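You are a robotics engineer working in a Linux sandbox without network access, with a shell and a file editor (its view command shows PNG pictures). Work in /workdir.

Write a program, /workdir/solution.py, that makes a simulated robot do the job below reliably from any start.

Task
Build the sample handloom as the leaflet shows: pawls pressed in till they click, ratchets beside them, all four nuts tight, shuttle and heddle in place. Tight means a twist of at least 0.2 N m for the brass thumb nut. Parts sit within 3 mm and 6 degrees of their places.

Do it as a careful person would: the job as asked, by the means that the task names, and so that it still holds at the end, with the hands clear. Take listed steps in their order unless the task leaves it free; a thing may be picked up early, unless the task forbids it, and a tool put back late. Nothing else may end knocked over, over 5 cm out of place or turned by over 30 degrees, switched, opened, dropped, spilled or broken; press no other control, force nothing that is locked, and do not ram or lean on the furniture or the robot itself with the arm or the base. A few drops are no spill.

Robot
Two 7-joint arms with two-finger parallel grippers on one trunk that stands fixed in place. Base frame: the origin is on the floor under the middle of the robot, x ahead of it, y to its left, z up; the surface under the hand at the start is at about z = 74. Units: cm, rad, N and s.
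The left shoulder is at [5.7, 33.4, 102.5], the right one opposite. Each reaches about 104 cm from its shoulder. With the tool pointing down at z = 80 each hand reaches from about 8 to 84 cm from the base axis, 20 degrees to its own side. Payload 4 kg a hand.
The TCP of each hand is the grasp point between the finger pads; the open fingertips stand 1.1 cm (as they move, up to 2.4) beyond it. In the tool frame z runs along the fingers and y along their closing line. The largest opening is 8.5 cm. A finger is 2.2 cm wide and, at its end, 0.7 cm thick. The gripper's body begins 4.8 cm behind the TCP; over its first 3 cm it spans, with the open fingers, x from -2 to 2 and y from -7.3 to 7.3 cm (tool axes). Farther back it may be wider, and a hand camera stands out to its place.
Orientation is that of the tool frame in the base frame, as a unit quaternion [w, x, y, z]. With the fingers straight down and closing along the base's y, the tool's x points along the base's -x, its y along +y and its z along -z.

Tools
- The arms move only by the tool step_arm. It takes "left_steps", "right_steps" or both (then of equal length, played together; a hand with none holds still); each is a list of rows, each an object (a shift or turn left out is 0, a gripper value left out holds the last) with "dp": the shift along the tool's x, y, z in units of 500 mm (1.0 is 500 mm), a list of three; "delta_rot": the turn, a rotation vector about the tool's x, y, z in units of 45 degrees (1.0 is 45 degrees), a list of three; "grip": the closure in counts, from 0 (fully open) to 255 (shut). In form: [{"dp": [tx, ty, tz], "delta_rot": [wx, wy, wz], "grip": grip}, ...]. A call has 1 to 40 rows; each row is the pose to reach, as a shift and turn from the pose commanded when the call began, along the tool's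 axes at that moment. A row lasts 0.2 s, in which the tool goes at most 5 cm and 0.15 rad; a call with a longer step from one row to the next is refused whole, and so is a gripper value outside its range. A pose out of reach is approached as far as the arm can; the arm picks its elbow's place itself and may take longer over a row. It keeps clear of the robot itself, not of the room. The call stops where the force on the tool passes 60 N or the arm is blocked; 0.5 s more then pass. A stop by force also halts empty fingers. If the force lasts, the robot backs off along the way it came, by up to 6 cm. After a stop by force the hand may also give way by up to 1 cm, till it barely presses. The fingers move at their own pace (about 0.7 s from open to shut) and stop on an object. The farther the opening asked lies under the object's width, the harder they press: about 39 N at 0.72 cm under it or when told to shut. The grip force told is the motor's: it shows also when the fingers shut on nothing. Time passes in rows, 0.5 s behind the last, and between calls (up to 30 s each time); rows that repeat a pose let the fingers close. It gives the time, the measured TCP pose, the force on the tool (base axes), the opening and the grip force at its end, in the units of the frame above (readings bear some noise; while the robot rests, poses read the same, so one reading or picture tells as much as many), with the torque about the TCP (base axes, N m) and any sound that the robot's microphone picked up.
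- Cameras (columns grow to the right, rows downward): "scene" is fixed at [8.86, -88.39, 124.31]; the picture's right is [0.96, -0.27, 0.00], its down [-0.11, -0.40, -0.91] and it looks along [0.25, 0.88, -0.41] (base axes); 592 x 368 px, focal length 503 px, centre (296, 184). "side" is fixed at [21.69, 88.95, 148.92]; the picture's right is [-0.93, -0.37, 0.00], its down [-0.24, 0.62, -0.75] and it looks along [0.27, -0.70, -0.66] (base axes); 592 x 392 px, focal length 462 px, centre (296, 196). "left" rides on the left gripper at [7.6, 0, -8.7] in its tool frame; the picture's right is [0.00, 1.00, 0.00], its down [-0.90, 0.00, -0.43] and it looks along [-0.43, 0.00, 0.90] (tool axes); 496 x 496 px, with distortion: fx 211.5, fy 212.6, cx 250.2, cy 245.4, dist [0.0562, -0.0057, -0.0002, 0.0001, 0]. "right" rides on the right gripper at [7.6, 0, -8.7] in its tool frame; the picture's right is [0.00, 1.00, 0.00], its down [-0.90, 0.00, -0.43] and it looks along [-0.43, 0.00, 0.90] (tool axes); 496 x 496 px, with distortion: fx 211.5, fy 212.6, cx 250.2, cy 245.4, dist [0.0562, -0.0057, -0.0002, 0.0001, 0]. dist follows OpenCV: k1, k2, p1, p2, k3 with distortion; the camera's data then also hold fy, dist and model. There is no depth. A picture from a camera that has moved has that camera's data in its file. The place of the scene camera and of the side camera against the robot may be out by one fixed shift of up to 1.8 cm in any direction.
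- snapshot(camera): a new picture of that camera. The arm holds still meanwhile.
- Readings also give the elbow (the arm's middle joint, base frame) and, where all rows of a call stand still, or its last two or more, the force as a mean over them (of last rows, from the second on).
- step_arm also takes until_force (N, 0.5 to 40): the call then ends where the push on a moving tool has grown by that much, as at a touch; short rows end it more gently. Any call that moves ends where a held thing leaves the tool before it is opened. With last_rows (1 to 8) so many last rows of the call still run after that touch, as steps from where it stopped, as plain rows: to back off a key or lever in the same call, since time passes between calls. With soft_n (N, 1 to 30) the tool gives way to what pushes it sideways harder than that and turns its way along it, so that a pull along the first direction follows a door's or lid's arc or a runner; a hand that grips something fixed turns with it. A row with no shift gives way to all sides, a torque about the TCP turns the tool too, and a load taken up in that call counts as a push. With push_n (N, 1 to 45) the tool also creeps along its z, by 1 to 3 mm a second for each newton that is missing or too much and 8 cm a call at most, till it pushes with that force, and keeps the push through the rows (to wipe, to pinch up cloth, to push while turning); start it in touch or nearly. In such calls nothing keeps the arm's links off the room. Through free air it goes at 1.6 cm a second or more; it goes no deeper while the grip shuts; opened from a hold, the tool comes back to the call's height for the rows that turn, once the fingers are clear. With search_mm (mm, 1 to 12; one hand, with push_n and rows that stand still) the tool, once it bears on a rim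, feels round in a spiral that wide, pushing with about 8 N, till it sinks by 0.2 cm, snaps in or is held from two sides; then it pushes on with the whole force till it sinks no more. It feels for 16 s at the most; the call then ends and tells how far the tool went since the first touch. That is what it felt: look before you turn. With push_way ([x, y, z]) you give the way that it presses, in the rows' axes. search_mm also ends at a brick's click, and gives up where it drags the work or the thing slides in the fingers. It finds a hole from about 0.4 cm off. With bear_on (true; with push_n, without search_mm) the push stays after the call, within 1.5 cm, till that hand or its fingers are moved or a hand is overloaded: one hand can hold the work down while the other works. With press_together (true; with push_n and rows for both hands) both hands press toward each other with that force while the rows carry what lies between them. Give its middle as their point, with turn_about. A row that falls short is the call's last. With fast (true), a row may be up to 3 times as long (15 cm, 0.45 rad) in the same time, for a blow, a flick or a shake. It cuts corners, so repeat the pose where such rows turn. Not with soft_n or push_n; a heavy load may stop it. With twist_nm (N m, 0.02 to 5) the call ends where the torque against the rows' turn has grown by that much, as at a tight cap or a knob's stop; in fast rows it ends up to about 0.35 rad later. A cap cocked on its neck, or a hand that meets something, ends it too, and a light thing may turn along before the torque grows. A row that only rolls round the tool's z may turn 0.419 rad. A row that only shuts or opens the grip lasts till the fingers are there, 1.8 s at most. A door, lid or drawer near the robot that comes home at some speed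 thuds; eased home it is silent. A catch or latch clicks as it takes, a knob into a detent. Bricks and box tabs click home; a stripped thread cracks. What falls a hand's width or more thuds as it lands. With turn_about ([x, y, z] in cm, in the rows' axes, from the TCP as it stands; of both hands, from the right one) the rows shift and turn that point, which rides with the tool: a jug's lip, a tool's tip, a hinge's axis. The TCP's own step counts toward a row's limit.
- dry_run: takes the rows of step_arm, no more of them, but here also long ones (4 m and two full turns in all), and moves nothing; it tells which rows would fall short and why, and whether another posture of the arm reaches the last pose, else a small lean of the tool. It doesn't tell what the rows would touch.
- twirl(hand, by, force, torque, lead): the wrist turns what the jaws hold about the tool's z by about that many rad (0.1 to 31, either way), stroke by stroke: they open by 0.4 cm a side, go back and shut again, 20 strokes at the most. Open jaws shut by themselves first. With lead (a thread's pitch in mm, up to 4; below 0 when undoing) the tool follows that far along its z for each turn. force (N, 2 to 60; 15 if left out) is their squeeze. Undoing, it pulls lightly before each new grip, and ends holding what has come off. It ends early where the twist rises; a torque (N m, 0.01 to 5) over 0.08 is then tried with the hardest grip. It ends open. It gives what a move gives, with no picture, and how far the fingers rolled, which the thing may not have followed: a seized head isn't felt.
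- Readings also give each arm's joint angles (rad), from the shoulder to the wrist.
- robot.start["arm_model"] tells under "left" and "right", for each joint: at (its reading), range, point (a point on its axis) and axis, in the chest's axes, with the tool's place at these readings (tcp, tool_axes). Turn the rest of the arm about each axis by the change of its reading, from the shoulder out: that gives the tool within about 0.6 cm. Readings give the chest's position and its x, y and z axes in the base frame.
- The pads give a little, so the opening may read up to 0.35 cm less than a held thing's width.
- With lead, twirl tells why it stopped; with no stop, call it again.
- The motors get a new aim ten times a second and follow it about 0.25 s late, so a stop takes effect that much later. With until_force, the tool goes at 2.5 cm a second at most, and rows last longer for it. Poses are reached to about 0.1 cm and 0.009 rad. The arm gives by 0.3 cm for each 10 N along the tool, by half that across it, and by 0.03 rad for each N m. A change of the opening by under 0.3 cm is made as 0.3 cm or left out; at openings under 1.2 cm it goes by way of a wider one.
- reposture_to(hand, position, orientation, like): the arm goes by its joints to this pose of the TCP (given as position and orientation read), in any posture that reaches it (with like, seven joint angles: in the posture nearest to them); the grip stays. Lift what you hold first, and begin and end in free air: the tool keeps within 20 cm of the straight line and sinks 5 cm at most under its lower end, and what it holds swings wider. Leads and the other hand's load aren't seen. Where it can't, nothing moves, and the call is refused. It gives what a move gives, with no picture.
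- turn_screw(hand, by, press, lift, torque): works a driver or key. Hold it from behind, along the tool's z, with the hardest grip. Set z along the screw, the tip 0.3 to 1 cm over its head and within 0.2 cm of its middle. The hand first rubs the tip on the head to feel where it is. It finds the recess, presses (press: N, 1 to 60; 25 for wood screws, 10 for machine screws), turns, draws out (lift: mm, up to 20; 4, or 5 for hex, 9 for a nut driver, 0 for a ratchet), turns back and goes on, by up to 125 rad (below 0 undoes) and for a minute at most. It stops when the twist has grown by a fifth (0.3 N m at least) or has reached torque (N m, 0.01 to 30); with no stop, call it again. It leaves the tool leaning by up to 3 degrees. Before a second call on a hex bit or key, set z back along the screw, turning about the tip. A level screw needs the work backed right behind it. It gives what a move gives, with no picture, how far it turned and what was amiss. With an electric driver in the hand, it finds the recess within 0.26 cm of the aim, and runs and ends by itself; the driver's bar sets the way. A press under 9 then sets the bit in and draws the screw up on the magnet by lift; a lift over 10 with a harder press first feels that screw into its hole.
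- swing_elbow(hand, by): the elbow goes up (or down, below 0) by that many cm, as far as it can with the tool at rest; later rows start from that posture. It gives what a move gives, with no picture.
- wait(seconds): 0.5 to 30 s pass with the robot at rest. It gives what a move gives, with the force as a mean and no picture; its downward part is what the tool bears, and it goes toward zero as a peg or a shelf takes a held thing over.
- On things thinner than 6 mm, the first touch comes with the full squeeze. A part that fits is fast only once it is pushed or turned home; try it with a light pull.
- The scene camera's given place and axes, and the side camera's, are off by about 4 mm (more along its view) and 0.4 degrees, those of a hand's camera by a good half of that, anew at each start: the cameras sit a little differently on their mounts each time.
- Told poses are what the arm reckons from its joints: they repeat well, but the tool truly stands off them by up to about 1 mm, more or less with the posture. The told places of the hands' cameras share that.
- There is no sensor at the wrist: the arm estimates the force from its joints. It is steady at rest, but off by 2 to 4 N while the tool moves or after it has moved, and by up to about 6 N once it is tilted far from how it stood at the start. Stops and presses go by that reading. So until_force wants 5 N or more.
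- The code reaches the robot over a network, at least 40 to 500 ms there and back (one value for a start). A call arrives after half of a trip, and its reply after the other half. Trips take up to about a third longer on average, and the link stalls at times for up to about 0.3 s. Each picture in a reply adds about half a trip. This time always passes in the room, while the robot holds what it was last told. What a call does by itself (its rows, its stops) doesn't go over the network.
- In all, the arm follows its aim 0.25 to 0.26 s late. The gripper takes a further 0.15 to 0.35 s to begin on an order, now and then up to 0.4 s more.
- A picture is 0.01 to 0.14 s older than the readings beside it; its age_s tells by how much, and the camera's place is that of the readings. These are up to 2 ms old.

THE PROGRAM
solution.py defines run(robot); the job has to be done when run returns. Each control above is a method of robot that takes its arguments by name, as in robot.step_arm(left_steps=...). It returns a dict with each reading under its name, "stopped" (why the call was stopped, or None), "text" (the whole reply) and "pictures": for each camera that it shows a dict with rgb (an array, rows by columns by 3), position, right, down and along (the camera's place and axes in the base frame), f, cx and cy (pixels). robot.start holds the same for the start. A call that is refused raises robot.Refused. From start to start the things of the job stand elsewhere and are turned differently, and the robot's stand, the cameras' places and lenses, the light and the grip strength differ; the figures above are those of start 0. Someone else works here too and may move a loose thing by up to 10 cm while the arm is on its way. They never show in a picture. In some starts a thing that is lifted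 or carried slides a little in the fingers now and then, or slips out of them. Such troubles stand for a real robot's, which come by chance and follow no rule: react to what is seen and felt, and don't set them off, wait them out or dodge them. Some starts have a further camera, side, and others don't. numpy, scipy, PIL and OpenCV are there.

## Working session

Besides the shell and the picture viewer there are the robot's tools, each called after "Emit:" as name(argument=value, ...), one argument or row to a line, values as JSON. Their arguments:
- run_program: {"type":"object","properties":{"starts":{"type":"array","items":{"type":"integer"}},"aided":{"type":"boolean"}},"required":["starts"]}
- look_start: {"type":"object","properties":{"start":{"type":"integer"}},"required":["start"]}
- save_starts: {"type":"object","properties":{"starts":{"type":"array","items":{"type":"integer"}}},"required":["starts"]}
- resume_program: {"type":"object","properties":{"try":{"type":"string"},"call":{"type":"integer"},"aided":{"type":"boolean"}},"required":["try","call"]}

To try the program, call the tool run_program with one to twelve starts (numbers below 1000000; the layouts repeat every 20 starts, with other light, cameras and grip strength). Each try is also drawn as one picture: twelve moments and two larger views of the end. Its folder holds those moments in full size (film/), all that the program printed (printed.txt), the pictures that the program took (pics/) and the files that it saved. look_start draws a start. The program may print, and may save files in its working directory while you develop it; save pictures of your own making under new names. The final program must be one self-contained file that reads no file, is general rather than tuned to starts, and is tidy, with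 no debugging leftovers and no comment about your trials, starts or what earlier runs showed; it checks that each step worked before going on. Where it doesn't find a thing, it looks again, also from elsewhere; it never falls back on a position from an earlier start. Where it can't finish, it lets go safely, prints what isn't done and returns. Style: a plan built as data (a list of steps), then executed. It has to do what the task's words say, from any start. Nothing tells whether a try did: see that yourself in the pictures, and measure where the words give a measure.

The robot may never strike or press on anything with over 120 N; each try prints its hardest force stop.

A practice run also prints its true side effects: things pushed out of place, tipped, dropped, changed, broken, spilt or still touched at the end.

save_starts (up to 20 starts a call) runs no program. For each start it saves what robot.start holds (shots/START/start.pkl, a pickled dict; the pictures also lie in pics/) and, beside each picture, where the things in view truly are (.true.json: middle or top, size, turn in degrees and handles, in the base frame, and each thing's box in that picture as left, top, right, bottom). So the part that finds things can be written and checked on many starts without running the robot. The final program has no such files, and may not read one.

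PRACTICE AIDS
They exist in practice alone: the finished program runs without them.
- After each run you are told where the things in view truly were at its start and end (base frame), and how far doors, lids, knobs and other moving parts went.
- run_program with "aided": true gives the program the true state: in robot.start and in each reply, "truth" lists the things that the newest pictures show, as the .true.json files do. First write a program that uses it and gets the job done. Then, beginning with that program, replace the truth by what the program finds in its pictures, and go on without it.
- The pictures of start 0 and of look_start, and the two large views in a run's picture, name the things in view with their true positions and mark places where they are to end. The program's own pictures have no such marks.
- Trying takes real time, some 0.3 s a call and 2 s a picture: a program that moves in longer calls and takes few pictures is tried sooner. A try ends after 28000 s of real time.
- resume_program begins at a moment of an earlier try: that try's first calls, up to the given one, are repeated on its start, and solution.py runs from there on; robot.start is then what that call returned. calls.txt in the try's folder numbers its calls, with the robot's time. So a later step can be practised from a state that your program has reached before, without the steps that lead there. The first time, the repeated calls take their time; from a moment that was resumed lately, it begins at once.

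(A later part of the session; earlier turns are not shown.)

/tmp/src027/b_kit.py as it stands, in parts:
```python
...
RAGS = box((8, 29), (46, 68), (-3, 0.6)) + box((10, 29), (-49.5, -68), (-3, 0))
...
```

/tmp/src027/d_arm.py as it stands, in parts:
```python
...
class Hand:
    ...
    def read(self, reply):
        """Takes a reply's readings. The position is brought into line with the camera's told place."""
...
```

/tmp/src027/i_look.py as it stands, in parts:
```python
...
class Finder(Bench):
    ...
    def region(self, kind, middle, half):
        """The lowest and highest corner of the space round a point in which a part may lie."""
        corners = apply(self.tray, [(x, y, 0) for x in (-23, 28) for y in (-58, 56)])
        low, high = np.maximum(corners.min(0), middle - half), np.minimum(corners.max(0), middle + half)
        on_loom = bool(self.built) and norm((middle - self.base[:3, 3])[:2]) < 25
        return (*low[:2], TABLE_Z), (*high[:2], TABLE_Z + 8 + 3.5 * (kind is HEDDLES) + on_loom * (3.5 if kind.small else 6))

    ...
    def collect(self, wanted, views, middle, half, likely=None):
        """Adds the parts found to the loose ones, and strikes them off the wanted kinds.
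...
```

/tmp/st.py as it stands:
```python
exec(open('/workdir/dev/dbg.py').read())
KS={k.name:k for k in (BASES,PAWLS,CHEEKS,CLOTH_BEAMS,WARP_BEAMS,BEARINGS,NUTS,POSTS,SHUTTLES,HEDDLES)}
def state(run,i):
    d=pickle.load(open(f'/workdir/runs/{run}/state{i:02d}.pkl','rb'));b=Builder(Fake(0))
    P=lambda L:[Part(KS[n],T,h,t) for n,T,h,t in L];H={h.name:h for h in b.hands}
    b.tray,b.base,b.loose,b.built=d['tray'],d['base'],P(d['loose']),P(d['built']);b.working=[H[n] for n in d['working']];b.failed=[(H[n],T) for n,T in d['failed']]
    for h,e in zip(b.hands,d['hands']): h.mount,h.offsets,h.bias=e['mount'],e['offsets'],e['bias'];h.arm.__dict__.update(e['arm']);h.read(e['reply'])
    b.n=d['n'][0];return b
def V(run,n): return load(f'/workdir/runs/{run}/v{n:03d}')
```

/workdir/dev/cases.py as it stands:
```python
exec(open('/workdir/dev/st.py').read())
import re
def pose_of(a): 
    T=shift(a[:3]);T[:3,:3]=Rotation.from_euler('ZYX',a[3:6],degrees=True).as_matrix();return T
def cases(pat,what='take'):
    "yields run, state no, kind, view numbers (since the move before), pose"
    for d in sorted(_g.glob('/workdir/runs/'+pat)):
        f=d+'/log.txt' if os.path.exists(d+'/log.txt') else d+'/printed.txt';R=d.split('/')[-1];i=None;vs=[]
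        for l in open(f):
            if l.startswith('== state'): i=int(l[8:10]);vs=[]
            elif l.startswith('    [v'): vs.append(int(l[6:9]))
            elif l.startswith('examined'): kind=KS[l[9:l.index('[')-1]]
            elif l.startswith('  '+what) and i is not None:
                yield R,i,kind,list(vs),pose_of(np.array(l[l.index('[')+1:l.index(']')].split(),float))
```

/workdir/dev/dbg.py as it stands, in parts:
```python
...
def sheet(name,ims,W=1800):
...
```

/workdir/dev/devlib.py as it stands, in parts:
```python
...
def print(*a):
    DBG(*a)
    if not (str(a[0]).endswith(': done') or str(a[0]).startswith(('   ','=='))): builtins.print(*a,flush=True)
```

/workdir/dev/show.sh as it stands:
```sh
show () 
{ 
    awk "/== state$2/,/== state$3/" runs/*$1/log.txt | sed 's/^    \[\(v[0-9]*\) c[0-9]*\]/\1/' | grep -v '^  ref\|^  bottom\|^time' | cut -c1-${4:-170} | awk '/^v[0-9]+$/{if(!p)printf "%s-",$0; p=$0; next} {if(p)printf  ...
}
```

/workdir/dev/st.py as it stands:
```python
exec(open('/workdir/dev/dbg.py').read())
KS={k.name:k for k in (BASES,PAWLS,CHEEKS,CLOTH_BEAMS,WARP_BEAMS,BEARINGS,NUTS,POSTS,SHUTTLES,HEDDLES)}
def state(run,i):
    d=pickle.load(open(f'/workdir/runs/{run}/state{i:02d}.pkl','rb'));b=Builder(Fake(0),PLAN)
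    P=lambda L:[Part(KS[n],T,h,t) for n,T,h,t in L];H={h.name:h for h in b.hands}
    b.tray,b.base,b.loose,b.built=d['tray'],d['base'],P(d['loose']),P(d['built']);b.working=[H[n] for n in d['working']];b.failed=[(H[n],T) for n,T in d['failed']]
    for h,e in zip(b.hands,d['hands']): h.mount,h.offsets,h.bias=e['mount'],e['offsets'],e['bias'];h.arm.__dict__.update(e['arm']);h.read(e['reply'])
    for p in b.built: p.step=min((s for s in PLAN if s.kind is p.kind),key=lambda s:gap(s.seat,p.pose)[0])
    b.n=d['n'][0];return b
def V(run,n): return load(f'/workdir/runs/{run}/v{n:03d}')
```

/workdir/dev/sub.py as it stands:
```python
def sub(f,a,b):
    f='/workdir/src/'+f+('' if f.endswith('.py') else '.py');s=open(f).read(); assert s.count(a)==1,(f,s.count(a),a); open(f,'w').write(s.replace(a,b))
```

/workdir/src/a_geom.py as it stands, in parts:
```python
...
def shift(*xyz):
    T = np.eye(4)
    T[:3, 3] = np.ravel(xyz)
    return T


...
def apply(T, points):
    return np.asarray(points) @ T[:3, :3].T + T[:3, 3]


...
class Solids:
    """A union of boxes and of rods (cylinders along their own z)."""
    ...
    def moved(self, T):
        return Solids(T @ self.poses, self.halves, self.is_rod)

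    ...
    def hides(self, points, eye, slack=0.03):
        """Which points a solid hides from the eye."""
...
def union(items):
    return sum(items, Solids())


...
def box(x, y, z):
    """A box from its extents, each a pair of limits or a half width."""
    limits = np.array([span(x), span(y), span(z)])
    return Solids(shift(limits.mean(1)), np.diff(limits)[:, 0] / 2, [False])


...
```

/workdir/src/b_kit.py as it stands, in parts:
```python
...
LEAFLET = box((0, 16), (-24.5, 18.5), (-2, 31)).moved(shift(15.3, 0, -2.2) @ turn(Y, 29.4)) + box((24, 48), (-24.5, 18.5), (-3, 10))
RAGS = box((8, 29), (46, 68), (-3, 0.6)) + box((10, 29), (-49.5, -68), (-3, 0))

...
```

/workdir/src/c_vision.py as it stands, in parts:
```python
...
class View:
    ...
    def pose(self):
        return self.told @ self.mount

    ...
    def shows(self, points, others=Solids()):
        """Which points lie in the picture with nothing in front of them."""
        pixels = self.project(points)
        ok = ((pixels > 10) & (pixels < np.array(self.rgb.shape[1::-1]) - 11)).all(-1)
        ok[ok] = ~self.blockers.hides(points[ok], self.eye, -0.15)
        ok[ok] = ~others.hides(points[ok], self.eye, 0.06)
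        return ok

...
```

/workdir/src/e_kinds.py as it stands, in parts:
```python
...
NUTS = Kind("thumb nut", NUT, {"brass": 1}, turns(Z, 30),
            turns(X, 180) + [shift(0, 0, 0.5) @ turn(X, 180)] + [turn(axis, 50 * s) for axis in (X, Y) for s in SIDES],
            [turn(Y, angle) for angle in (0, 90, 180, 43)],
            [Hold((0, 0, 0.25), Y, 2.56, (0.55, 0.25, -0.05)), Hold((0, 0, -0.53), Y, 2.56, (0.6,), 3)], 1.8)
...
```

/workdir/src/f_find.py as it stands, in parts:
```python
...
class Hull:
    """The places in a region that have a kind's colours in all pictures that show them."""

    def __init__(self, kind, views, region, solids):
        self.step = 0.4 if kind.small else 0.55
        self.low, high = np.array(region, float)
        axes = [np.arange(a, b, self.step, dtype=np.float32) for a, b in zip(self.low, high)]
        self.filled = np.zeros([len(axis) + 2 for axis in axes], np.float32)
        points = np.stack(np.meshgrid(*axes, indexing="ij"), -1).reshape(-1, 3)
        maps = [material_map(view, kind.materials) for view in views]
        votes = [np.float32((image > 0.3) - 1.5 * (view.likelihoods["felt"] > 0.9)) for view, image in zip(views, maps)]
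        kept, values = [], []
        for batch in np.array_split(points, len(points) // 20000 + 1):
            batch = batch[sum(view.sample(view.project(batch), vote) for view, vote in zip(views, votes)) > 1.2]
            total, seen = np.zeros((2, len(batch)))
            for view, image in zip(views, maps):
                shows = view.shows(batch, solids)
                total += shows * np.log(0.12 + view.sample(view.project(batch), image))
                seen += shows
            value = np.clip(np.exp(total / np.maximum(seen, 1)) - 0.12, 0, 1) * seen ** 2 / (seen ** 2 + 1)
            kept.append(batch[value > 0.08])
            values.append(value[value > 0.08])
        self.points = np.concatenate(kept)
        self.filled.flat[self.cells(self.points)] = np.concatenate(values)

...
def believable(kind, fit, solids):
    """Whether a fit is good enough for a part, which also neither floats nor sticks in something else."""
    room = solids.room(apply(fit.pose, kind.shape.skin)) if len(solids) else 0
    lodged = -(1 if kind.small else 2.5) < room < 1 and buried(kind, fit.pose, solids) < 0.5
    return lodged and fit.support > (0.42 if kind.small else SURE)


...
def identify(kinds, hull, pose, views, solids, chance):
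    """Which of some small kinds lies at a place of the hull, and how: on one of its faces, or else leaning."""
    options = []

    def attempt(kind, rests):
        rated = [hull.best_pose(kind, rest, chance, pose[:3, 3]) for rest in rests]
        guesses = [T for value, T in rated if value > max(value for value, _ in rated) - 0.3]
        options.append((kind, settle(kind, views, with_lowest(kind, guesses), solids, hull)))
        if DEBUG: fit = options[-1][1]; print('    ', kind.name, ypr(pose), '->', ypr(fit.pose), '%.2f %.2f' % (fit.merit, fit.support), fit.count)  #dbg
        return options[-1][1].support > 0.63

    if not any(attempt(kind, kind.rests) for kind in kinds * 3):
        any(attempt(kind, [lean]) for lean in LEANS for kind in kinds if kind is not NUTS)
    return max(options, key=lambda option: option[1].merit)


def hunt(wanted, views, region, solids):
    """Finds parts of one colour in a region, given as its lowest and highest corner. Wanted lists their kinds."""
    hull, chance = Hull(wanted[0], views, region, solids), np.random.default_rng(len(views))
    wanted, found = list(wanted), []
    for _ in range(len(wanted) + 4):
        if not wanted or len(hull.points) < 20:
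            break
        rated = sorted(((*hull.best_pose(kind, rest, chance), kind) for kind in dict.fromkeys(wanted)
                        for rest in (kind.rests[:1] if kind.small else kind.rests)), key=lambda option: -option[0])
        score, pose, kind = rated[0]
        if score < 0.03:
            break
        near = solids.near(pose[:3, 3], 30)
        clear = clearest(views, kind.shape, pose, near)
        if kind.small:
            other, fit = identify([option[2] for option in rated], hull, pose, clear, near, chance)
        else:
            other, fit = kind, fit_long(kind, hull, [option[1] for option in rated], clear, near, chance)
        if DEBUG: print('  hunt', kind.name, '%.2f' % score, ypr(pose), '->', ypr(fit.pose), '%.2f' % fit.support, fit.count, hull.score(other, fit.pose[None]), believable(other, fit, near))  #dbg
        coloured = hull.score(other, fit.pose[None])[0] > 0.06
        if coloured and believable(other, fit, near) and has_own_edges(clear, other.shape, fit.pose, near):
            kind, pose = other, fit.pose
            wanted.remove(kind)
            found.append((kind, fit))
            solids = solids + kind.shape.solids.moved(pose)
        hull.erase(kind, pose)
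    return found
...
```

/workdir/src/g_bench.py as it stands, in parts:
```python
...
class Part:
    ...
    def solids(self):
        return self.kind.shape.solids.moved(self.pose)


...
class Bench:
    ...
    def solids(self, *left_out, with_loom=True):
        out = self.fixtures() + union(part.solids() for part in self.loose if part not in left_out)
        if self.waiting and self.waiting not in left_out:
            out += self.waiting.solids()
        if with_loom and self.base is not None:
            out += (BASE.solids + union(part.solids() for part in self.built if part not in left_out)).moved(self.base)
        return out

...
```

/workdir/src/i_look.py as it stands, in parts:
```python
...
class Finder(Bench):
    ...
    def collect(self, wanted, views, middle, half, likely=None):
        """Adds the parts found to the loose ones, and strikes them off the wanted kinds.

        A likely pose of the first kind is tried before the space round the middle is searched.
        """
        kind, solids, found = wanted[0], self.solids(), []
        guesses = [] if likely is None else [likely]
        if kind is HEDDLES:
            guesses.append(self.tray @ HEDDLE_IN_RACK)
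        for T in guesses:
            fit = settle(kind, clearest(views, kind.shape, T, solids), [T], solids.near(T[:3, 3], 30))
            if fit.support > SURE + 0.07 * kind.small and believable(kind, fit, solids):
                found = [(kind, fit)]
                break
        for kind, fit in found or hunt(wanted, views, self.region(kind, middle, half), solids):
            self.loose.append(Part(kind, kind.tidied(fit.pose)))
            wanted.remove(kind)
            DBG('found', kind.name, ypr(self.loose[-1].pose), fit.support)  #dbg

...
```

View /workdir/v/a.png

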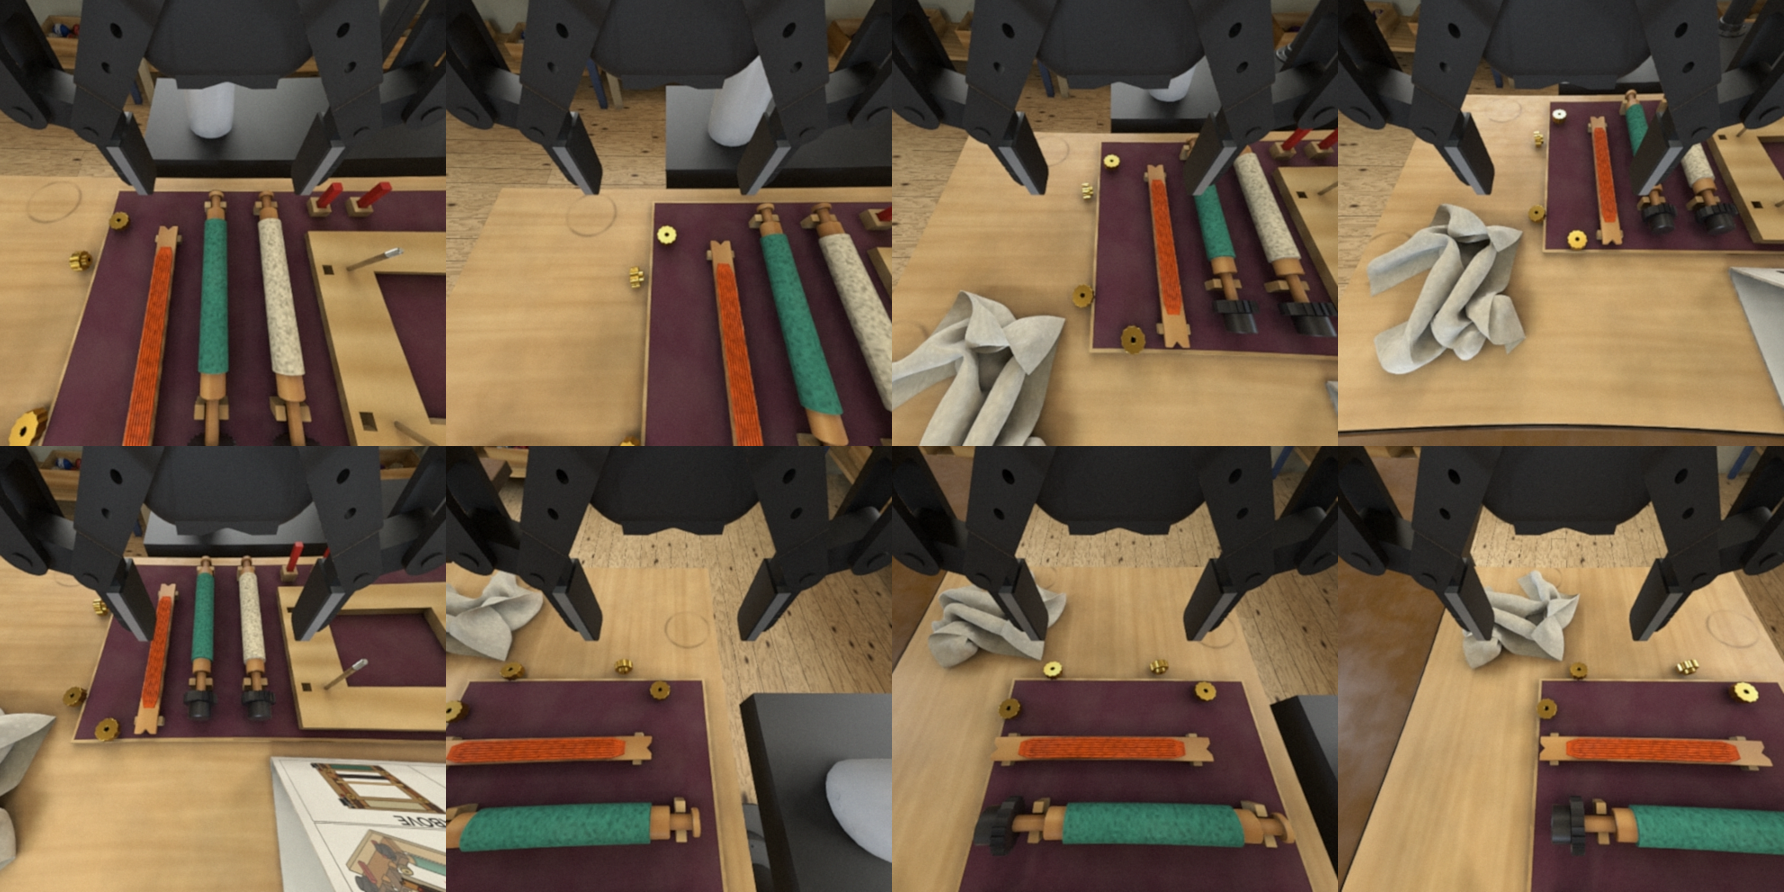

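```bash
cd /workdir; cat > /tmp/t184.py <<'E'
exec(open('/workdir/dev/cases.py').read())
R='028_start184'
b=state(R,0);b.loose=[p for p in b.loose if p.kind is not NUTS]
DEBUG=True
vs=[V(R,n) for n in range(5,15)]
b.collect([NUTS]*4,vs,apply(b.tray,(0,-30,0)),np.array((30,28,0)))
b.loose=b.loose[:-0 or None]
print('--- search_tray')
for rng in (range(26,41),range(41,56)):
    vs=[V(R,n) for n in rng]
    b.collect([NUTS],vs,b.tray[:3,3],60)
E
time OMP_NUM_THREADS=1 python3 -W ignore /tmp/t184.py | cut -c1-200; cat src/c_vision.py
```

```text
     thumb nut [ 56.86 -43.43  75.46 -26.83   0.     0.  ] -> [ 56.98 -43.51  75.41 -27.63   0.     0.  ] 3.14 0.72 215
  hunt thumb nut 0.77 [ 56.86 -43.43  75.46 -26.83   0.     0.  ] -> [ 56.98 -43.51  75.41 -27.63   0.     0.  ] 0.72 215 [0.72] True
     thumb nut [ 52.12 -49.79  74.53 -37.28   0.     0.  ] -> [ 52.22 -49.52  74.86 -38.32   9.24   7.61] 2.94 0.69 283
  hunt thumb nut 0.65 [ 52.12 -49.79  74.53 -37.28   0.     0.  ] -> [ 52.22 -49.52  74.86 -38.32   9.24   7.61] 0.69 283 [0.593] True
     thumb nut [  35.88  -50.49   74.86 -150.15    0.      0.  ] -> [  36.    -50.43   75.35   17.9    33.79 -165.39] 2.77 0.50 411
     thumb nut [  35.88  -50.49   74.86 -150.15    0.      0.  ] -> [  36.    -50.43   75.36   17.41   34.61 -165.75] 2.77 0.50 412
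     thumb nut [  35.88  -50.49   74.86 -150.15    0.      0.  ] -> [ 35.76 -50.45  75.41  21.15  -0.   180.  ] 2.90 0.41 426
  hunt thumb nut 0.42 [  35.88  -50.49   74.86 -150.15    0.      0.  ] -> [ 35.76 -50.45  75.41  21.15  -0.   180.  ] 0.41 426 [0.388] False
     thumb nut [ 29.99 -46.15  75.29  27.65   0.     0.  ] -> [ 30.11 -46.02  75.45  -1.48   0.01  -0.  ] 3.16 0.70 380
  hunt thumb nut 0.39 [ 29.99 -46.15  75.29  27.65   0.     0.  ] -> [ 30.11 -46.02  75.45  -1.48   0.01  -0.  ] 0.70 380 [0.366] True
     thumb nut [  51.49  -51.67   73.84 -151.02    0.      0.  ] -> [ 52.92 -50.64  76.34  91.75  90.   178.52] 2.26 0.22 292
     thumb nut [  51.49  -51.67   73.84 -151.02    0.      0.  ] -> [  51.96  -51.69   75.47  -27.52   64.86 -116.9 ] 2.19 0.25 233
     thumb nut [  51.49  -51.67   73.84 -151.02    0.      0.  ] -> [  52.75  -50.67   75.64  131.89   71.1  -142.16] 2.25 0.24 295
  hunt thumb nut 0.09 [  51.49  -51.67   73.84 -151.02    0.      0.  ] -> [ 52.92 -50.64  76.34  91.75  90.   178.52] 0.22 292 [-0.005] False
     thumb nut [ 36.96 -16.36  75.72 111.5    0.     0.  ] -> [ 37.79 -18.07  76.5   83.4   -3.93 151.97] 2.40 0.27 468
     thumb nut [ 36.96 -16.36  75.72 111.5    0.     0.  ] -> [ 37.58 -17.16  77.58 174.78  90.    -1.31] 2.55 0.24 448
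     thumb nut [ 36.96 -16.36  75.72 111.5    0.     0.  ] -> [  38.02  -17.32   77.09 -117.09   50.83 -174.8 ] 2.37 0.25 443
  hunt thumb nut 0.04 [ 36.96 -16.36  75.72 111.5    0.     0.  ] -> [ 37.58 -17.16  77.58 174.78  90.    -1.31] 0.24 448 [-0.108] False
     thumb nut [ 35.19 -51.82  73.85  -1.     0.     0.  ] -> [ 35.63 -50.48  75.26 104.62  18.75 151.99] 2.58 0.47 404
     thumb nut [ 35.19 -51.82  73.85  -1.     0.     0.  ] -> [  36.08  -50.29   75.31  110.67   39.46 -116.34] 2.61 0.48 425
     thumb nut [ 35.19 -51.82  73.85  -1.     0.     0.  ] -> [  35.87  -49.64   75.16   82.86  -14.73 -164.06] 2.61 0.48 415
  hunt thumb nut 0.04 [ 35.19 -51.82  73.85  -1.     0.     0.  ] -> [  36.08  -50.29   75.31  110.67   39.46 -116.34] 0.48 425 [-0.005] True
     thumb nut [ 51.12 -16.59  75.71 130.52   0.     0.  ] -> [ 51.07 -17.25  76.83 117.27 -15.64 175.12] 2.37 0.26 437
     thumb nut [ 51.12 -16.59  75.71 130.52   0.     0.  ] -> [  50.84  -16.97   76.8    94.     23.69 -144.17] 2.40 0.26 453
     thumb nut [ 51.12 -16.59  75.71 130.52   0.     0.  ] -> [ 51.81 -16.75  76.68 116.67  71.96 141.82] 2.34 0.26 369
  hunt thumb nut 0.04 [ 51.12 -16.59  75.71 130.52   0.     0.  ] -> [  50.84  -16.97   76.8    94.     23.69 -144.17] 0.26 453 [-0.044] False
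--- search_tray
     thumb nut [ 50.11  46.45  74.   131.72   0.     0.  ] -> [  50.15   45.59   75.42 -106.33   90.    178.86] 2.80 0.30 334
     thumb nut [ 50.11  46.45  74.   131.72   0.     0.  ] -> [ 49.99  46.11  75.07 155.08   0.   180.  ] 2.78 0.26 392
     thumb nut [ 50.11  46.45  74.   131.72   0.     0.  ] -> [ 50.07  46.09  74.85 -97.02  90.   179.43] 2.63 0.27 362
  hunt thumb nut 0.73 [ 50.11  46.45  74.   131.72   0.     0.  ] -> [  50.15   45.59   75.42 -106.33   90.    178.86] 0.30 334 [0.609] False
     thumb nut [ 50.29  49.46  74.   156.92   0.     0.  ] -> [ 50.11  49.61  75.07  46.97  -0.   180.  ] 2.71 0.25 323
     thumb nut [ 50.29  49.46  74.   156.92   0.     0.  ] -> [  49.79   49.69   75.3  -170.43   90.   -179.84] 2.81 0.40 261
     thumb nut [ 50.29  49.46  74.   156.92   0.     0.  ] -> [  50.23   49.96   74.9  -177.37   59.3   174.84] 2.58 0.35 284
  hunt thumb nut 0.69 [ 50.29  49.46  74.   156.92   0.     0.  ] -> [  49.79   49.69   75.3  -170.43   90.   -179.84] 0.40 261 [0.593] False
     thumb nut [ 51.75  52.36  74.53 -25.76   0.     0.  ] -> [  51.57   52.06   75.49   16.97   -0.   -180.  ] 2.58 0.30 276
     thumb nut [ 51.75  52.36  74.53 -25.76   0.     0.  ] -> [  51.62   51.96   75.61   11.37    0.   -180.  ] 2.56 0.30 271
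     thumb nut [ 51.75  52.36  74.53 -25.76   0.     0.  ] -> [ 51.61  51.98  75.59  11.62   0.   180.  ] 2.56 0.30 272
  hunt thumb nut 0.70 [ 51.75  52.36  74.53 -25.76   0.     0.  ] -> [  51.57   52.06   75.49   16.97   -0.   -180.  ] 0.30 276 [0.642] False
     thumb nut [ 52.12 -49.2   76.01 -22.8    0.     0.  ] -> [  52.26  -49.16   75.9  -109.82   32.76  -20.37] 2.69 0.42 315
     thumb nut [ 52.12 -49.2   76.01 -22.8    0.     0.  ] -> [ 52.23 -49.47  75.56 -46.89  -6.84  -9.97] 2.70 0.47 298
     thumb nut [ 52.12 -49.2   76.01 -22.8    0.     0.  ] -> [ 52.26 -49.33  75.7  -74.79  -9.82  -1.91] 2.68 0.44 300
  hunt thumb nut 0.67 [ 52.12 -49.2   76.01 -22.8    0.     0.  ] -> [ 52.23 -49.47  75.56 -46.89  -6.84  -9.97] 0.47 298 [0.54] True
     thumb nut [  30.41  -45.7    76.41 -134.42    0.      0.  ] -> [  30.2   -45.99   77.05  -23.04    0.   -180.  ] 2.95 0.36 532
     thumb nut [  30.41  -45.7    76.41 -134.42    0.      0.  ] -> [  30.15  -45.98   76.93   48.01   -0.   -180.  ] 2.96 0.34 535
     thumb nut [  30.41  -45.7    76.41 -134.42    0.      0.  ] -> [ 30.2  -46.    77.04 -68.33   0.01 180.  ] 2.94 0.35 532
  hunt thumb nut 0.63 [  30.41  -45.7    76.41 -134.42    0.      0.  ] -> [  30.15  -45.98   76.93   48.01   -0.   -180.  ] 0.34 535 [0.508] False
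     thumb nut [ 51.5   46.26  74.02 102.94   0.     0.  ] -> [  51.53   46.29   75.08   17.58   49.24 -177.89] 2.52 0.30 273
     thumb nut [ 51.5   46.26  74.02 102.94   0.     0.  ] -> [ 51.55  46.25  75.1   -3.34  47.43 169.1 ] 2.56 0.32 288
     thumb nut [ 51.5   46.26  74.02 102.94   0.     0.  ] -> [  51.35   46.06   75.34   -3.75    6.37 -159.93] 2.54 0.26 307
  hunt thumb nut 0.72 [ 51.5   46.26  74.02 102.94   0.     0.  ] -> [ 51.55  46.25  75.1   -3.34  47.43 169.1 ] 0.32 288 [0.58] False
     thumb nut [ 56.98 -43.25  76.41 -54.27   0.     0.  ] -> [ 56.94 -43.41  76.77 108.72   0.   180.  ] 2.76 0.32 482
     thumb nut [ 56.98 -43.25  76.41 -54.27   0.     0.  ] -> [  56.95  -43.43   77.19   70.27    0.   -180.  ] 2.95 0.37 478
     thumb nut [ 56.98 -43.25  76.41 -54.27   0.     0.  ] -> [ 56.9  -43.38  76.74  69.62   0.91 177.35] 2.74 0.33 487
  hunt thumb nut 0.69 [ 56.98 -43.25  76.41 -54.27   0.     0.  ] -> [  56.95  -43.43   77.19   70.27    0.   -180.  ] 0.37 478 [0.518] False
     thumb nut [ 51.69  49.69  74.06 -86.85   0.     0.  ] -> [ 51.86  48.84  75.47 -37.89  60.57 132.27] 2.57 0.54 175
     thumb nut [ 51.69  49.69  74.06 -86.85   0.     0.  ] -> [ 51.91  48.91  75.69 -35.22  60.77 140.64] 2.56 0.52 178
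     thumb nut [ 51.69  49.69  74.06 -86.85   0.     0.  ] -> [ 51.87  49.04  75.3  -64.09  30.13 113.78] 2.55 0.52 168
  hunt thumb nut 0.66 [ 51.69  49.69  74.06 -86.85   0.     0.  ] -> [ 51.86  48.84  75.47 -37.89  60.57 132.27] 0.54 175 [0.466] True


# ---------------------------------------------------------------- pictures and edge fitting

class View:
    """One picture with its camera. The mount is the camera's measured error on its bracket."""

    def __init__(self, picture, mount=None, blockers=Solids()):
        self.rgb = picture["rgb"]
        self.smooth = cv2.GaussianBlur(self.rgb.astype(np.float32), (0, 0), 0.7)
        self.told = frame(picture["position"], picture["down"], picture["along"])
        self.mount = np.eye(4) if mount is None else mount
        self.blockers, self.likelihoods = blockers, None
        self.focal = np.array([picture["f"], picture.get("fy", picture["f"])])
        self.centre = np.array([picture["cx"], picture["cy"]]) - 0.5
        self.k1, self.k2 = picture.get("dist", (0, 0))[:2]

    @property
    def pose(self):
        return self.told @ self.mount

    @property
    def eye(self):
        return self.pose[:3, 3]

    def moved(self, T):
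        view = copy.copy(self)
        view.told, view.blockers = T @ self.told, self.blockers.moved(T)
        return view

    def project(self, points):
        T = self.pose
        c = (points - T[:3, 3]) @ T[:3, :3]
        xy = c[..., :2] / np.maximum(c[..., 2:], 0.1)
        r2 = np.minimum((xy ** 2).sum(-1, keepdims=True), 4)
        return xy * (1 + self.k1 * r2 + self.k2 * r2 ** 2) * self.focal + self.centre

    def rays(self, pixels):
        xy = seen = (np.asarray(pixels, float) - self.centre) / self.focal
        for _ in range(6):
            r2 = (xy ** 2).sum(-1, keepdims=True)
            xy = seen / (1 + self.k1 * r2 + self.k2 * r2 ** 2)
        return unit(np.concatenate([xy, np.ones_like(r2)], -1) @ self.pose[:3, :3].T)

    def on_plane(self, pixels, z):
        rays = self.rays(pixels)
        return self.eye + rays * (z - self.eye[2]) / np.minimum(rays[..., 2:], -1e-3)

    def shows(self, points, others=Solids()):
        """Which points lie in the picture with nothing in front of them."""
        pixels = self.project(points)
        ok = ((pixels > 10) & (pixels < np.array(self.rgb.shape[1::-1]) - 11)).all(-1)
        ok[ok] = ~self.blockers.hides(points[ok], self.eye, -0.15)
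        ok[ok] = ~others.hides(points[ok], self.eye, 0.06)
        return ok

    def sample(self, pixels, image=None):
        image = self.smooth if image is None else image
        flat = np.float32(pixels).reshape(-1, 2)
        padded = np.concatenate([flat, np.zeros((-len(flat) % 256 + 256, 2), np.float32)]).reshape(-1, 256, 2)
        values = cv2.remap(image, padded, None, cv2.INTER_LINEAR, borderMode=cv2.BORDER_CONSTANT)
        return values.reshape(-1, *image.shape[2:])[:len(flat)].reshape(pixels.shape[:-1] + image.shape[2:])


@dataclass
class Edges:
    """A shape's edge points in one picture, and the nearest edge of the picture across each."""
    points: np.ndarray
    tangents: np.ndarray
    pixels: np.ndarray
    slopes: np.ndarray
    misses: np.ndarray
    strengths: np.ndarray

    def hits(self):
        return self.strengths * np.exp(-0.5 * (self.misses / 0.8) ** 2)


def match_edges(view, shape, T, others, reach):
    points, tangents = shape.outline(apply(inv(T), view.eye))
    points, tangents = apply(T, points), tangents @ T[:3, :3].T
    keep = norm(np.cross(tangents, unit(points - view.eye)), axis=1) > 0.25
    keep[keep] = view.shows(points[keep], others)
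    points, tangents = points[keep], tangents[keep]
    pixels = view.project(points)
    along = unit(view.project(points + 0.01 * tangents) - pixels)
    across = along[:, ::-1] * (1, -1)
    slopes = np.stack([((view.project(points + 0.01 * axis) - pixels) * across).sum(1) for axis in (X, Y, Z)], 1) * 100
    offsets = np.arange(-reach - 1.5, reach + 1.6, 0.5)
    line = pixels[:, None] + offsets[:, None] * across[:, None]
    profile = sum(view.sample(line + side * along[:, None]) for side in (-1.2, 0, 1.2)) / 3
    change = norm(profile[:, 2:] - profile[:, :-2], axis=2)
    contrast = change / (20 + profile[:, 1:-1].mean(2))
    peak = (change[:, 1:-1] >= change[:, :-2]) & (change[:, 1:-1] > change[:, 2:])
    merit = peak * np.sqrt(np.minimum(contrast[:, 1:-1], 0.3)) * np.exp(-0.5 * (offsets[2:-2] / reach * 1.3) ** 2)
    rows, best = np.arange(len(points)), merit.argmax(1) + 1
    a, b, c = (change[rows, best + k] for k in (-1, 0, 1))
    fine = np.clip(0.25 * (a - c) / np.minimum(a - 2 * b + c, -1e-6), -0.25, 0.25)
    strengths = np.clip((contrast[rows, best] - 0.025) / 0.06, 0, 1) * (merit.max(1) > 0)
    return Edges(points, tangents, pixels, slopes, offsets[best + 1] + fine, strengths)


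def traced(view, shape, T, others):
    """Those edges of a shape that show clearly in one picture, each set exactly onto the picture's edge."""
    edges, trace = match_edges(view, shape, T, others, 3), copy.copy(shape)
    points = edges.points + edges.slopes * (edges.misses / (edges.slopes ** 2).sum(1))[:, None]
    clear = edges.strengths > 0.6
    trace.points, trace.tangents = apply(inv(T), points[clear]), edges.tangents[clear] @ T[:3, :3]
    trace.solids, trace.long_axis, trace.faint = Solids(), np.zeros(3), 0
    return trace


def trust(edges, reach):
    return edges.strengths / (1 + (edges.misses / (0.1 * reach ** 2 + 0.3)) ** 2) ** 2


def leeway(turn_deg, shift_cm, T=np.eye(4)):
    """The weight that holds a fit near its first guess, from spreads about and along T's axes."""
    weights = np.zeros((6, 6))
    for at, spread in ((0, np.radians(turn_deg)), (3, shift_cm)):
        weights[at:at + 3, at:at + 3] = T[:3, :3] @ np.diag(np.ones(3) / np.square(spread)) @ T[:3, :3].T
    return weights


FREE = leeway(30, 2)
ON_BASE_LEVEL = leeway((0.002, 0.002, 5), (1, 1, 0.002))
EDGE_NOISE = 1.0


@dataclass
class Fit:
    pose: np.ndarray
    support: float
    count: int
    merit: float = 0.0

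    def worth(self):
        """Of two fits that are borne out equally well, the one that accounts for more edges is the better."""
        return self.support + 0.35 * np.log(self.count + 20)


def best_of(fits):
    return max(fits, key=lambda fit: fit.support)


def twist_between(A, B):
    return np.r_[A[:3, :3] @ rotvec_between(A, B), B[:3, 3] - A[:3, 3]]


def fit_pose(views, shape, guess, others=Solids(), hold=FREE, reaches=(6, 4, 3, 2, 2), start=None):
    """Moves the shape from the guess till its edges lie on those of the pictures."""
    T = guess if start is None else start
    for reach in reaches:
        normal, pull = hold.copy(), -hold @ twist_between(guess, T)
        for view in views:
            edges = match_edges(view, shape, T, others, reach)
            rows = np.c_[np.cross(edges.points - T[:3, 3], edges.slopes), edges.slopes]
            weighted = rows.T * trust(edges, reach) / EDGE_NOISE ** 2
            normal += weighted @ rows
            pull += weighted @ edges.misses
        T = nudged(T, np.linalg.solve(normal, pull))
    return rate_pose(views, shape, T, others)


def rate_pose(views, shape, T, others=Solids()):
    """The share of the shape's edge points that lie on edges of the pictures.

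    Of a long shape, the few edges that fix it lengthwise count as much as all the others.
    """
    found = [match_edges(view, shape, T, others, 2) for view in views]
    hits = np.concatenate([edges.hits() for edges in found])
    support = hits.sum() / (len(hits) + 3)
    if shape.long_axis.any():
        across = (unit(np.concatenate([edges.slopes for edges in found])) @ T[:3, :3] @ shape.long_axis) ** 2
        support = (support + hits @ across / (across.sum() + 2)) / 2
    return Fit(T, support / (1 - shape.faint), len(hits))


def fit_mount(views, shape, T, others, height_spread):
    """Finds a hand camera's error on its bracket from pictures of one level thing. Returns its pose."""
    first, hold = T, np.zeros((12, 12))
    hold[:6, :6], hold[6:, 6:] = leeway((0.03, 0.03, 20), (3, 3, height_spread)), leeway(0.15, 0.1)
    mount = views[0].mount
    for reach in (8, 8, 6, 5, 4, 3, 2, 2, 2, 2):
        normal, pull = hold.copy(), -hold @ np.r_[twist_between(first, T), twist_between(np.eye(4), mount)]
        for view in views:
            edges = match_edges(view, shape, T, others, reach)
            axes = view.told[:3, :3]
            rows = np.c_[np.cross(edges.points - T[:3, 3], edges.slopes), edges.slopes,
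                         -np.cross(edges.points - view.eye, edges.slopes) @ axes, -edges.slopes @ axes]
            weighted = rows.T * trust(edges, reach) / EDGE_NOISE ** 2
            normal += weighted @ rows
            pull += weighted @ edges.misses
        step = np.linalg.solve(normal, pull)
        T = nudged(T, step[:6])
        mount[:] = nudged(mount, step[6:])
    return T
real	0m57.605s
user	0m56.414s
sys	0m0.359s
```

```bash
cd /workdir; source dev/show.sh; show 028_start186 10 11 150 | head -20;  show 028_start186 13 99 150 | head -40; grep -n "def hides" -A32 src/a_geom.py; cat dev/t_survey.py
```

```text
== state10 at call 360
v104-v105 examined thumb nut [48.47 -37.94 75.56 0 0 0] 0.76 2
move back left nut right True 1.08 [48.47 -37.94 77.67 60 0 -180] [57.89 14.52 85.71 56.96 0 -180] (0 0 0.25) 3.96
v106-v106   take right [48.46 -37.93 75.52 60 0 0] by [0.01 0.01 -0.04 0 0 0] 0.76 0.78 75
  held 2.64 [0.05 0.03 -0.03 0.1 0.31 0.08] [-1.4 -0.8 0.7]
v107-v107 DROP [60.01 -14.42 88.53 58.37 -0.05 0.01]
back left nut: a thumb nut slipped out of the right hand
v108-v110   base [50.1 3.39 76.4 -2.91] by [0.01 -0.03 0.13] 0.68 3259
v111-v114 found thumb nut [52.22 -36.8 75.86 -89.8 33.14 0] 0.68
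v115-v117   base [50.1 3.4 76.4 -2.95] by [0 0 -0.04] 0.66 3255
  confirm bearing block [1.54 -1.13 0.19] [-0.08 -0.07 -0.08] 0.77 255
  confirm bearing block [-0.61 1.16 0.38] [-0.01 0.03 -0.02] 0.67 277
  confirm bearing block [0.15 -0.34 0.38] [-0.02 -0.04 -0.07] 0.78 37
  confirm bearing block [-0.65 0.53 1.06] [0.03 -0.03 -0.07] 0.65 68
v118-v119 examined thumb nut [61.57 -42.43 75.51 0 0 0] 0.80 2
move back left nut right True 1.07 [61.57 -42.43 77.62 60 0 180] [57.88 14.51 85.71 57.05 0 180] (0 0 0.25) 3.96
v120-v120   take right [61.56 -42.43 75.51 60 0 0] by [0 0.01 0 0 0 0] 0.80 0.75 75
  held 2.52 [0.03 -0.02 -0.02 0 0.36 -0.07] [-1.8 -0.3 -1.1]
v121-v122   in hand ([0 0 0] 0.79) 48
  base [50.04 3.42 76.4 -3.1] by [-0.06 0.02 -0.15] 0.73 576
== state13 at call 528
v148-v149 examined thumb nut [52.61 -35.62 77.22 -180 0 -180] 0.20 2
v150-v150 examined thumb nut [52.06 -36.4 75.68 -83.36 25.26 0] 0.07 3
A thumb nut is no longer where it was.
v151-v169 found thumb nut [55.49 53.84 75.23 -6.15 58.37 180] 0.45
  unwind left [13.99 68.96 102.95 -90.16 0.24 179.59] [53.47 53.84 85.28 180 18 180]
v170-v171 examined thumb nut [55.18 53.05 75.59 4.93 43 0] 0.26 2
v172-v172 examined thumb nut [55.55 53.86 75.09 180 0 180] 0.30 3
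A thumb nut is no longer where it was.
v173-v176 found thumb nut [56.97 51.82 75.12 17.38 74 0] 0.57
v177-v178 examined thumb nut [56.84 52.5 74.91 13.12 73.2 0] 0.51 2
v179-v179 examined thumb nut [56.97 51.9 74.83 17.03 75.82 0] 0.57 3
front right nut: no hand can take the thumb nut as it lies
v180-v182   base [50.07 3.41 76.4 -2.86] by [-0.07 -0.04 0.1] 0.71 3694
  confirm bearing block [0.57 -0.5 -1.01] [-0.09 0.03 -0.02] 0.74 147
v183-v184 examined thumb nut [57.17 52.08 75.66 -154.92 72.62 -180] 0.54 2
v185-v185 examined thumb nut [56.95 51.97 74.55 16.82 78.21 0] 0.49 3
A thumb nut is no longer where it was.
v186-v189 found thumb nut [56.5 57.56 75.23 170.3 63.11 -180] 0.44
v190-v191 examined thumb nut [56.18 57.62 76.38 -13.36 38.85 180] 0.29 2
v192-v192 examined thumb nut [56.28 57.51 76.03 167.34 10.65 180] 0.32 3
A thumb nut is no longer where it was.
v193-v196 found thumb nut [56.99 51.11 74.78 19.75 90 0] 0.62
v197-v198 examined thumb nut [56.98 51.71 74.82 17.07 78.31 0] 0.55 2
v199-v199 examined thumb nut [56.93 51.59 75.11 14.9 77.81 0] 0.48 3
A thumb nut is no longer where it was.
v200-v218 found thumb nut [57.2 50.7 74.73 18.87 90 0] 0.54
v219-v220 examined thumb nut [57.6 51.22 74.8 18.77 84.26 180] 0.64 2
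front right nut: no hand can take the thumb nut as it lies
v221-v223   base [50.09 3.41 76.4 -2.84] by [0.03 0.01 0.02] 0.71 3287
  confirm bearing block [1.36 -0.65 -1.07] [-0.09 -0.07 -0.05] 0.78 242
v224-v225 examined thumb nut [57.01 51.39 74.9 19.7 81.78 0] 0.56 2
v226-v226 examined thumb nut [56.94 51.36 75.11 19.16 90 0] 0.44 3
found thumb nut [56.99 51.37 75.02 19.44 81.28 0] 0.51
front right nut: no hand can take the thumb nut as it lies
v227-v229   base [50.09 3.41 76.4 -2.83] by [0 0 0.01] 0.71 3675
  confirm bearing block [1.17 -0.67 1.18] [-0.08 -0.03 -0.07] 0.74 249
v230-v236   unwind left [57.09 36.29 93.22 0.48 0.24 -179.94] [14 69 103 -90 0 -180]
v237-v242 found shuttle [49.7 -33.47 76.31 89.97 0 -0.02] 0.72
found thumb nut [55.78 51.09 75.19 -159.99 90 180] 0.51
141:    def hides(self, points, eye, slack=0.03):
142-        """Which points a solid hides from the eye."""
143-        eyes = self.local(eye[None])[:, 0]
144-        along = (self.poses[:, :3, 3] - eye) @ unit(points - eye).T
145-        i, j = np.nonzero(along ** 2 > (eyes ** 2 - (self.halves + 0.2) ** 2).sum(1)[:, None])
146-        o = np.einsum("ni,nij->jn", points[j] - self.poses[i, :3, 3], self.poses[i, :3, :3])
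147-        d, half = eyes[i].T - o, self.halves[i].T - slack
148-        d[np.abs(d) < 1e-9] = 1e-9
149-        a, b = (-half - o) / d, (half - o) / d
150-        enter, leave = np.minimum(a, b).max(0, initial=0), np.maximum(a, b).min(0, initial=1)
151-        nearest = np.clip(-(o * d)[:2].sum(0) / (d * d)[:2].sum(0), enter, leave)
152-        hit = (enter < leave) & (~self.is_rod[i] | (norm((o + nearest * d)[:2], axis=0) < half[0]))
153-        return np.bincount(j[hit], minlength=len(points)) > 0
154-
155-    def skin(self, step):
156-        """Points on the outside, about a step apart."""
157-        out = []
158-        for T, half, rod in zip(self.poses, self.halves, self.is_rod):
159-            axes = [np.linspace(-h, h, int(np.ceil(2 * h / step)) + 1) for h in half]
160-            p = np.stack(np.meshgrid(*axes), -1).reshape(-1, 3)
161-            p = p[(np.abs(p) > half - 1e-6).any(1)]
162-            if rod:
163-                p[:, :2] = unit(p[:, :2]) * np.abs(p[:, :2]).max(1, keepdims=True)
164-            out.append(apply(T, p))
165-        out = np.concatenate(out)
166-        return out[self.distance(out) > -0.05]
167-
168-
169-def union(items):
170-    return sum(items, Solids())
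171-
172-
173-def span(extent):
exec(open('/workdir/dev/cases.py').read());exec(open('/workdir/dev/gt.py').read())
def survey_views(R):
    f=f'/workdir/runs/{R}/log.txt';f=f if os.path.exists(f) else f'/workdir/runs/{R}/printed.txt'
    b=state(R,0);out={};vs=[];H={h.name:h for h in b.hands}
    for l in open(f):
        if l.startswith('    [v'): vs.append(int(l[6:9]))
        if l.startswith('calibrated'):
            n=l.split()[1];k=vs[-1];out[n]=[V(R,i) for i in range(k-3,k+1+len(SWEEPS[n]))]
            for i,v in enumerate(out[n]):
                v.mount=H[n].mount
                if i<4: v.told[:3,3]+=H[n].bias
            if n=='left': break
    b.base=b.tray.copy();b.loose=[];return b,out
def judge(kind,T,G):
    g=min([g for g in G if g[1] is kind.shape],key=lambda g:gap(g[2],T)[0]);d=gap(g[2],T)[0];a=min(gap(g[2]@t,T)[1] for t in kind.twins)
    good=(d<0.7 or kind is NUTS and d>4) and (kind is NUTS and d>4 or ((a<4 or kind is NUTS and a<9) if g[3]<3 else abs(tilt_of(T[:3,2])-g[3])<6))
    return '' if good else '!%s %.2f/%.0f t%.0f~%d '%(kind.name[:9],d,a,tilt_of(T[:3,2]),g[3])
if __name__=='__main__' and 'lib' not in globals():
  DEBUG='-v' in sys.argv;only=[a for a in sys.argv[2:] if a!='-v']
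  for d in sorted(_g.glob('/workdir/runs/'+sys.argv[1])):
    R=d.split('/')[-1];k=int(R.split('start')[1])%20;b,VS=survey_views(R);G=gt(k);o=[];t0=time.process_time()
    def DBG(*a): global last;last.append(a[-1])
    for hand in b.hands[::-1]:
        for wanted in map(list,GROUPS[hand.name]):
            if only and not any(x in wanted[0].name for x in only): continue
            n=len(b.loose);last=[];b.collect(wanted,VS[hand.name],apply(b.tray,(0,30*hand.side,0)),np.array((30,28,0)))
            o.append(' '.join(judge(p.kind,p.pose,G)+('%.2f'%s)[1:] for p,s in zip(b.loose[n:],last))+''.join(' MISSING '+w.name for w in wanted))
    print(R,' | '.join(o),'%.0fs'%(time.process_time()-t0),flush=True)
```

```bash
cd /workdir; cp -r src /tmp/src028; cat > /tmp/e.py <<'E'
exec(open('/workdir/dev/sub.py').read())
sub('f_find','''    """The places in a region that have a kind's colours in all pictures that show them."""

    def __init__(self, kind, views, region, solids):''','''    """The places in a region that have a kind's colours in all pictures that show them.

    A place that is seen against a known thing of like colour tells nothing.
    """

    def __init__(self, kind, views, region, solids, alike):''')
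sub('f_find','''                shows = view.shows(batch, solids)
''','''                shows = view.shows(batch, solids) & ~alike.hides(2 * batch - view.eye, view.eye, -0.2)
''')
sub('f_find','def hunt(wanted, views, region, solids):','def hunt(wanted, views, region, solids, alike=Solids()):')
sub('f_find','Hull(wanted[0], views, region, solids)','Hull(wanted[0], views, region, solids, alike)')
sub('f_find','''    return max(options, key=lambda option: option[1].merit)''','''    return max(options, key=lambda option: option[1].merit + believable(*option, solids))''')
sub('i_look','''        for kind, fit in found or hunt(wanted, views, self.region(kind, middle, half), solids):''','''        yellow = RAGS.moved(self.tray) + union(part.solids() for part in self.loose if part.kind is NUTS)
        for kind, fit in found or hunt(wanted, views, self.region(kind, middle, half), solids,
                                       yellow if kind is NUTS else Solids()):''')
sub('b_kit','RAGS = box((8, 29), (46, 68), (-3, 0.6))','RAGS = box((4, 29), (45.5, 68), (-3, 0.6))')
E
python3 /tmp/e.py; cat > /tmp/t184.py <<'E'
exec(open('/workdir/dev/cases.py').read())
R='028_start184'
b=state(R,0);b.loose=[p for p in b.loose if p.kind is not NUTS]
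DEBUG=True
vs=[V(R,n) for n in range(5,15)]
b.collect([NUTS]*4,vs,apply(b.tray,(0,-30,0)),np.array((30,28,0)))
b.loose=[p for p in b.loose if not (p.kind is NUTS and abs(p.pose[0,3]-36)<2)]
print('--- search_tray')
for rng in (range(26,41),range(41,56)):
    vs=[V(R,n) for n in rng]
    w=[NUTS];b.collect(w,vs,b.tray[:3,3],60)
    if not w: b.loose.pop()
R='028_start186'
b=state(R,13);b.loose=[p for p in b.loose if p.kind is not NUTS]
for rng in (range(151,155),range(155,170),range(204,219)):
    print('---',rng)
    vs=[V(R,n) for n in rng]
    w=[NUTS];b.collect(w,vs,b.tray[:3,3],60)
    if not w: b.loose.pop()
T=shift(63.2,-10.2,75.6)
sheet('a',[raw(V(R,n),0.8) for n in range(155,170)])
print([(n,V(R,n).shows(apply(T,[(0,0,0.9)]),b.solids())[0]) for n in range(151,170)])
E
time OMP_NUM_THREADS=1 python3 -W ignore /tmp/t184.py | grep -v '^     ' | cut -c1-300
```

```text
  hunt thumb nut 0.77 [ 56.86 -43.42  75.46 -26.2    0.     0.  ] -> [ 56.99 -43.51  75.42 -25.98   0.     0.  ] 0.72 217 [0.711] True
  hunt thumb nut 0.66 [ 52.07 -49.83  74.68 -27.33   0.     0.  ] -> [  52.22  -49.52   74.87 -154.81    2.78  -11.69] 0.69 282 [0.629] True
  hunt thumb nut 0.42 [  35.85  -50.45   74.86 -152.24    0.      0.  ] -> [  35.79  -50.15   75.37 -159.42   -7.29 -119.82] 0.50 402 [0.403] True
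  hunt thumb nut 0.39 [ 29.98 -46.19  75.46  -0.68   0.     0.  ] -> [ 30.11 -46.02  75.45 -45.73   0.    -0.  ] 0.70 380 [0.358] True
--- search_tray
  hunt thumb nut 0.54 [ 35.73 -50.28  74.83  61.64   0.     0.  ] -> [  35.99  -50.19   75.48  142.12   -0.   -179.99] 0.50 537 [0.499] True
  hunt thumb nut 0.49 [  35.82  -50.19   74.92 -139.8     0.      0.  ] -> [ 35.74 -50.39  75.36   1.91  -0.   180.  ] 0.51 536 [0.436] True
--- range(151, 155)
  hunt thumb nut 0.14 [ 76.87 -54.8   80.08 -21.51   0.     0.  ] -> [ 74.21 -53.65  80.53  -0.12  43.    -0.  ] 0.54 165 [-0.18] False
  hunt thumb nut 0.07 [ 73.16 -54.83  83.73  -5.25   0.     0.  ] -> [ 71.02 -52.82  83.77 -38.74  36.21 -25.  ] 0.50 152 [-0.156] False
  hunt thumb nut 0.03 [ 76.85 -45.11  84.82 -84.19   0.     0.  ] -> [ 75.33 -45.58  75.72 118.08 -30.    90.  ] 0.35 174 [0.] False
--- range(155, 170)
  hunt thumb nut 0.60 [ 43.47  15.15  84.41 -63.53   0.     0.  ] -> [  43.52   15.15   84.9  -173.89    0.78  168.87] 0.35 407 [0.568] False
  hunt thumb nut 0.61 [57.64 14.5  84.41 65.3   0.    0.  ] -> [ 57.69  14.39  85.13  72.72 -14.46 169.79] 0.34 298 [0.515] False
  hunt thumb nut 0.26 [ 63.94 -10.16  75.27  58.52   0.     0.  ] -> [ 64.49 -10.49  75.53  -8.38  68.67 174.46] 0.76 90 [0.316] True
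--- range(204, 219)
  hunt thumb nut 0.52 [ 57.97  14.77  84.42 -27.49   0.     0.  ] -> [  57.86   14.57   85.14  101.04   -0.   -180.  ] 0.32 213 [0.454] False
  hunt thumb nut 0.51 [  43.37   15.29   84.43 -115.52    0.      0.  ] -> [ 43.49  15.28  84.93  -5.71   0.   180.  ] 0.30 373 [0.51] False
  hunt thumb nut 0.28 [ 63.97 -10.21  75.44  90.08   0.     0.  ] -> [  63.38  -10.13   75.51 -129.38    0.    180.  ] 0.70 63 [0.127] True
[(151, np.False_), (152, np.False_), (153, np.False_), (154, np.False_), (155, np.False_), (156, np.False_), (157, np.False_), (158, np.False_), (159, np.False_), (160, np.False_), (161, np.False_), (162, np.False_), (163, np.False_), (164, np.False_), (165, np.False_), (166, np.False_), (167, np.Tr
real	0m45.688s
user	0m45.129s
sys	0m0.344s
```

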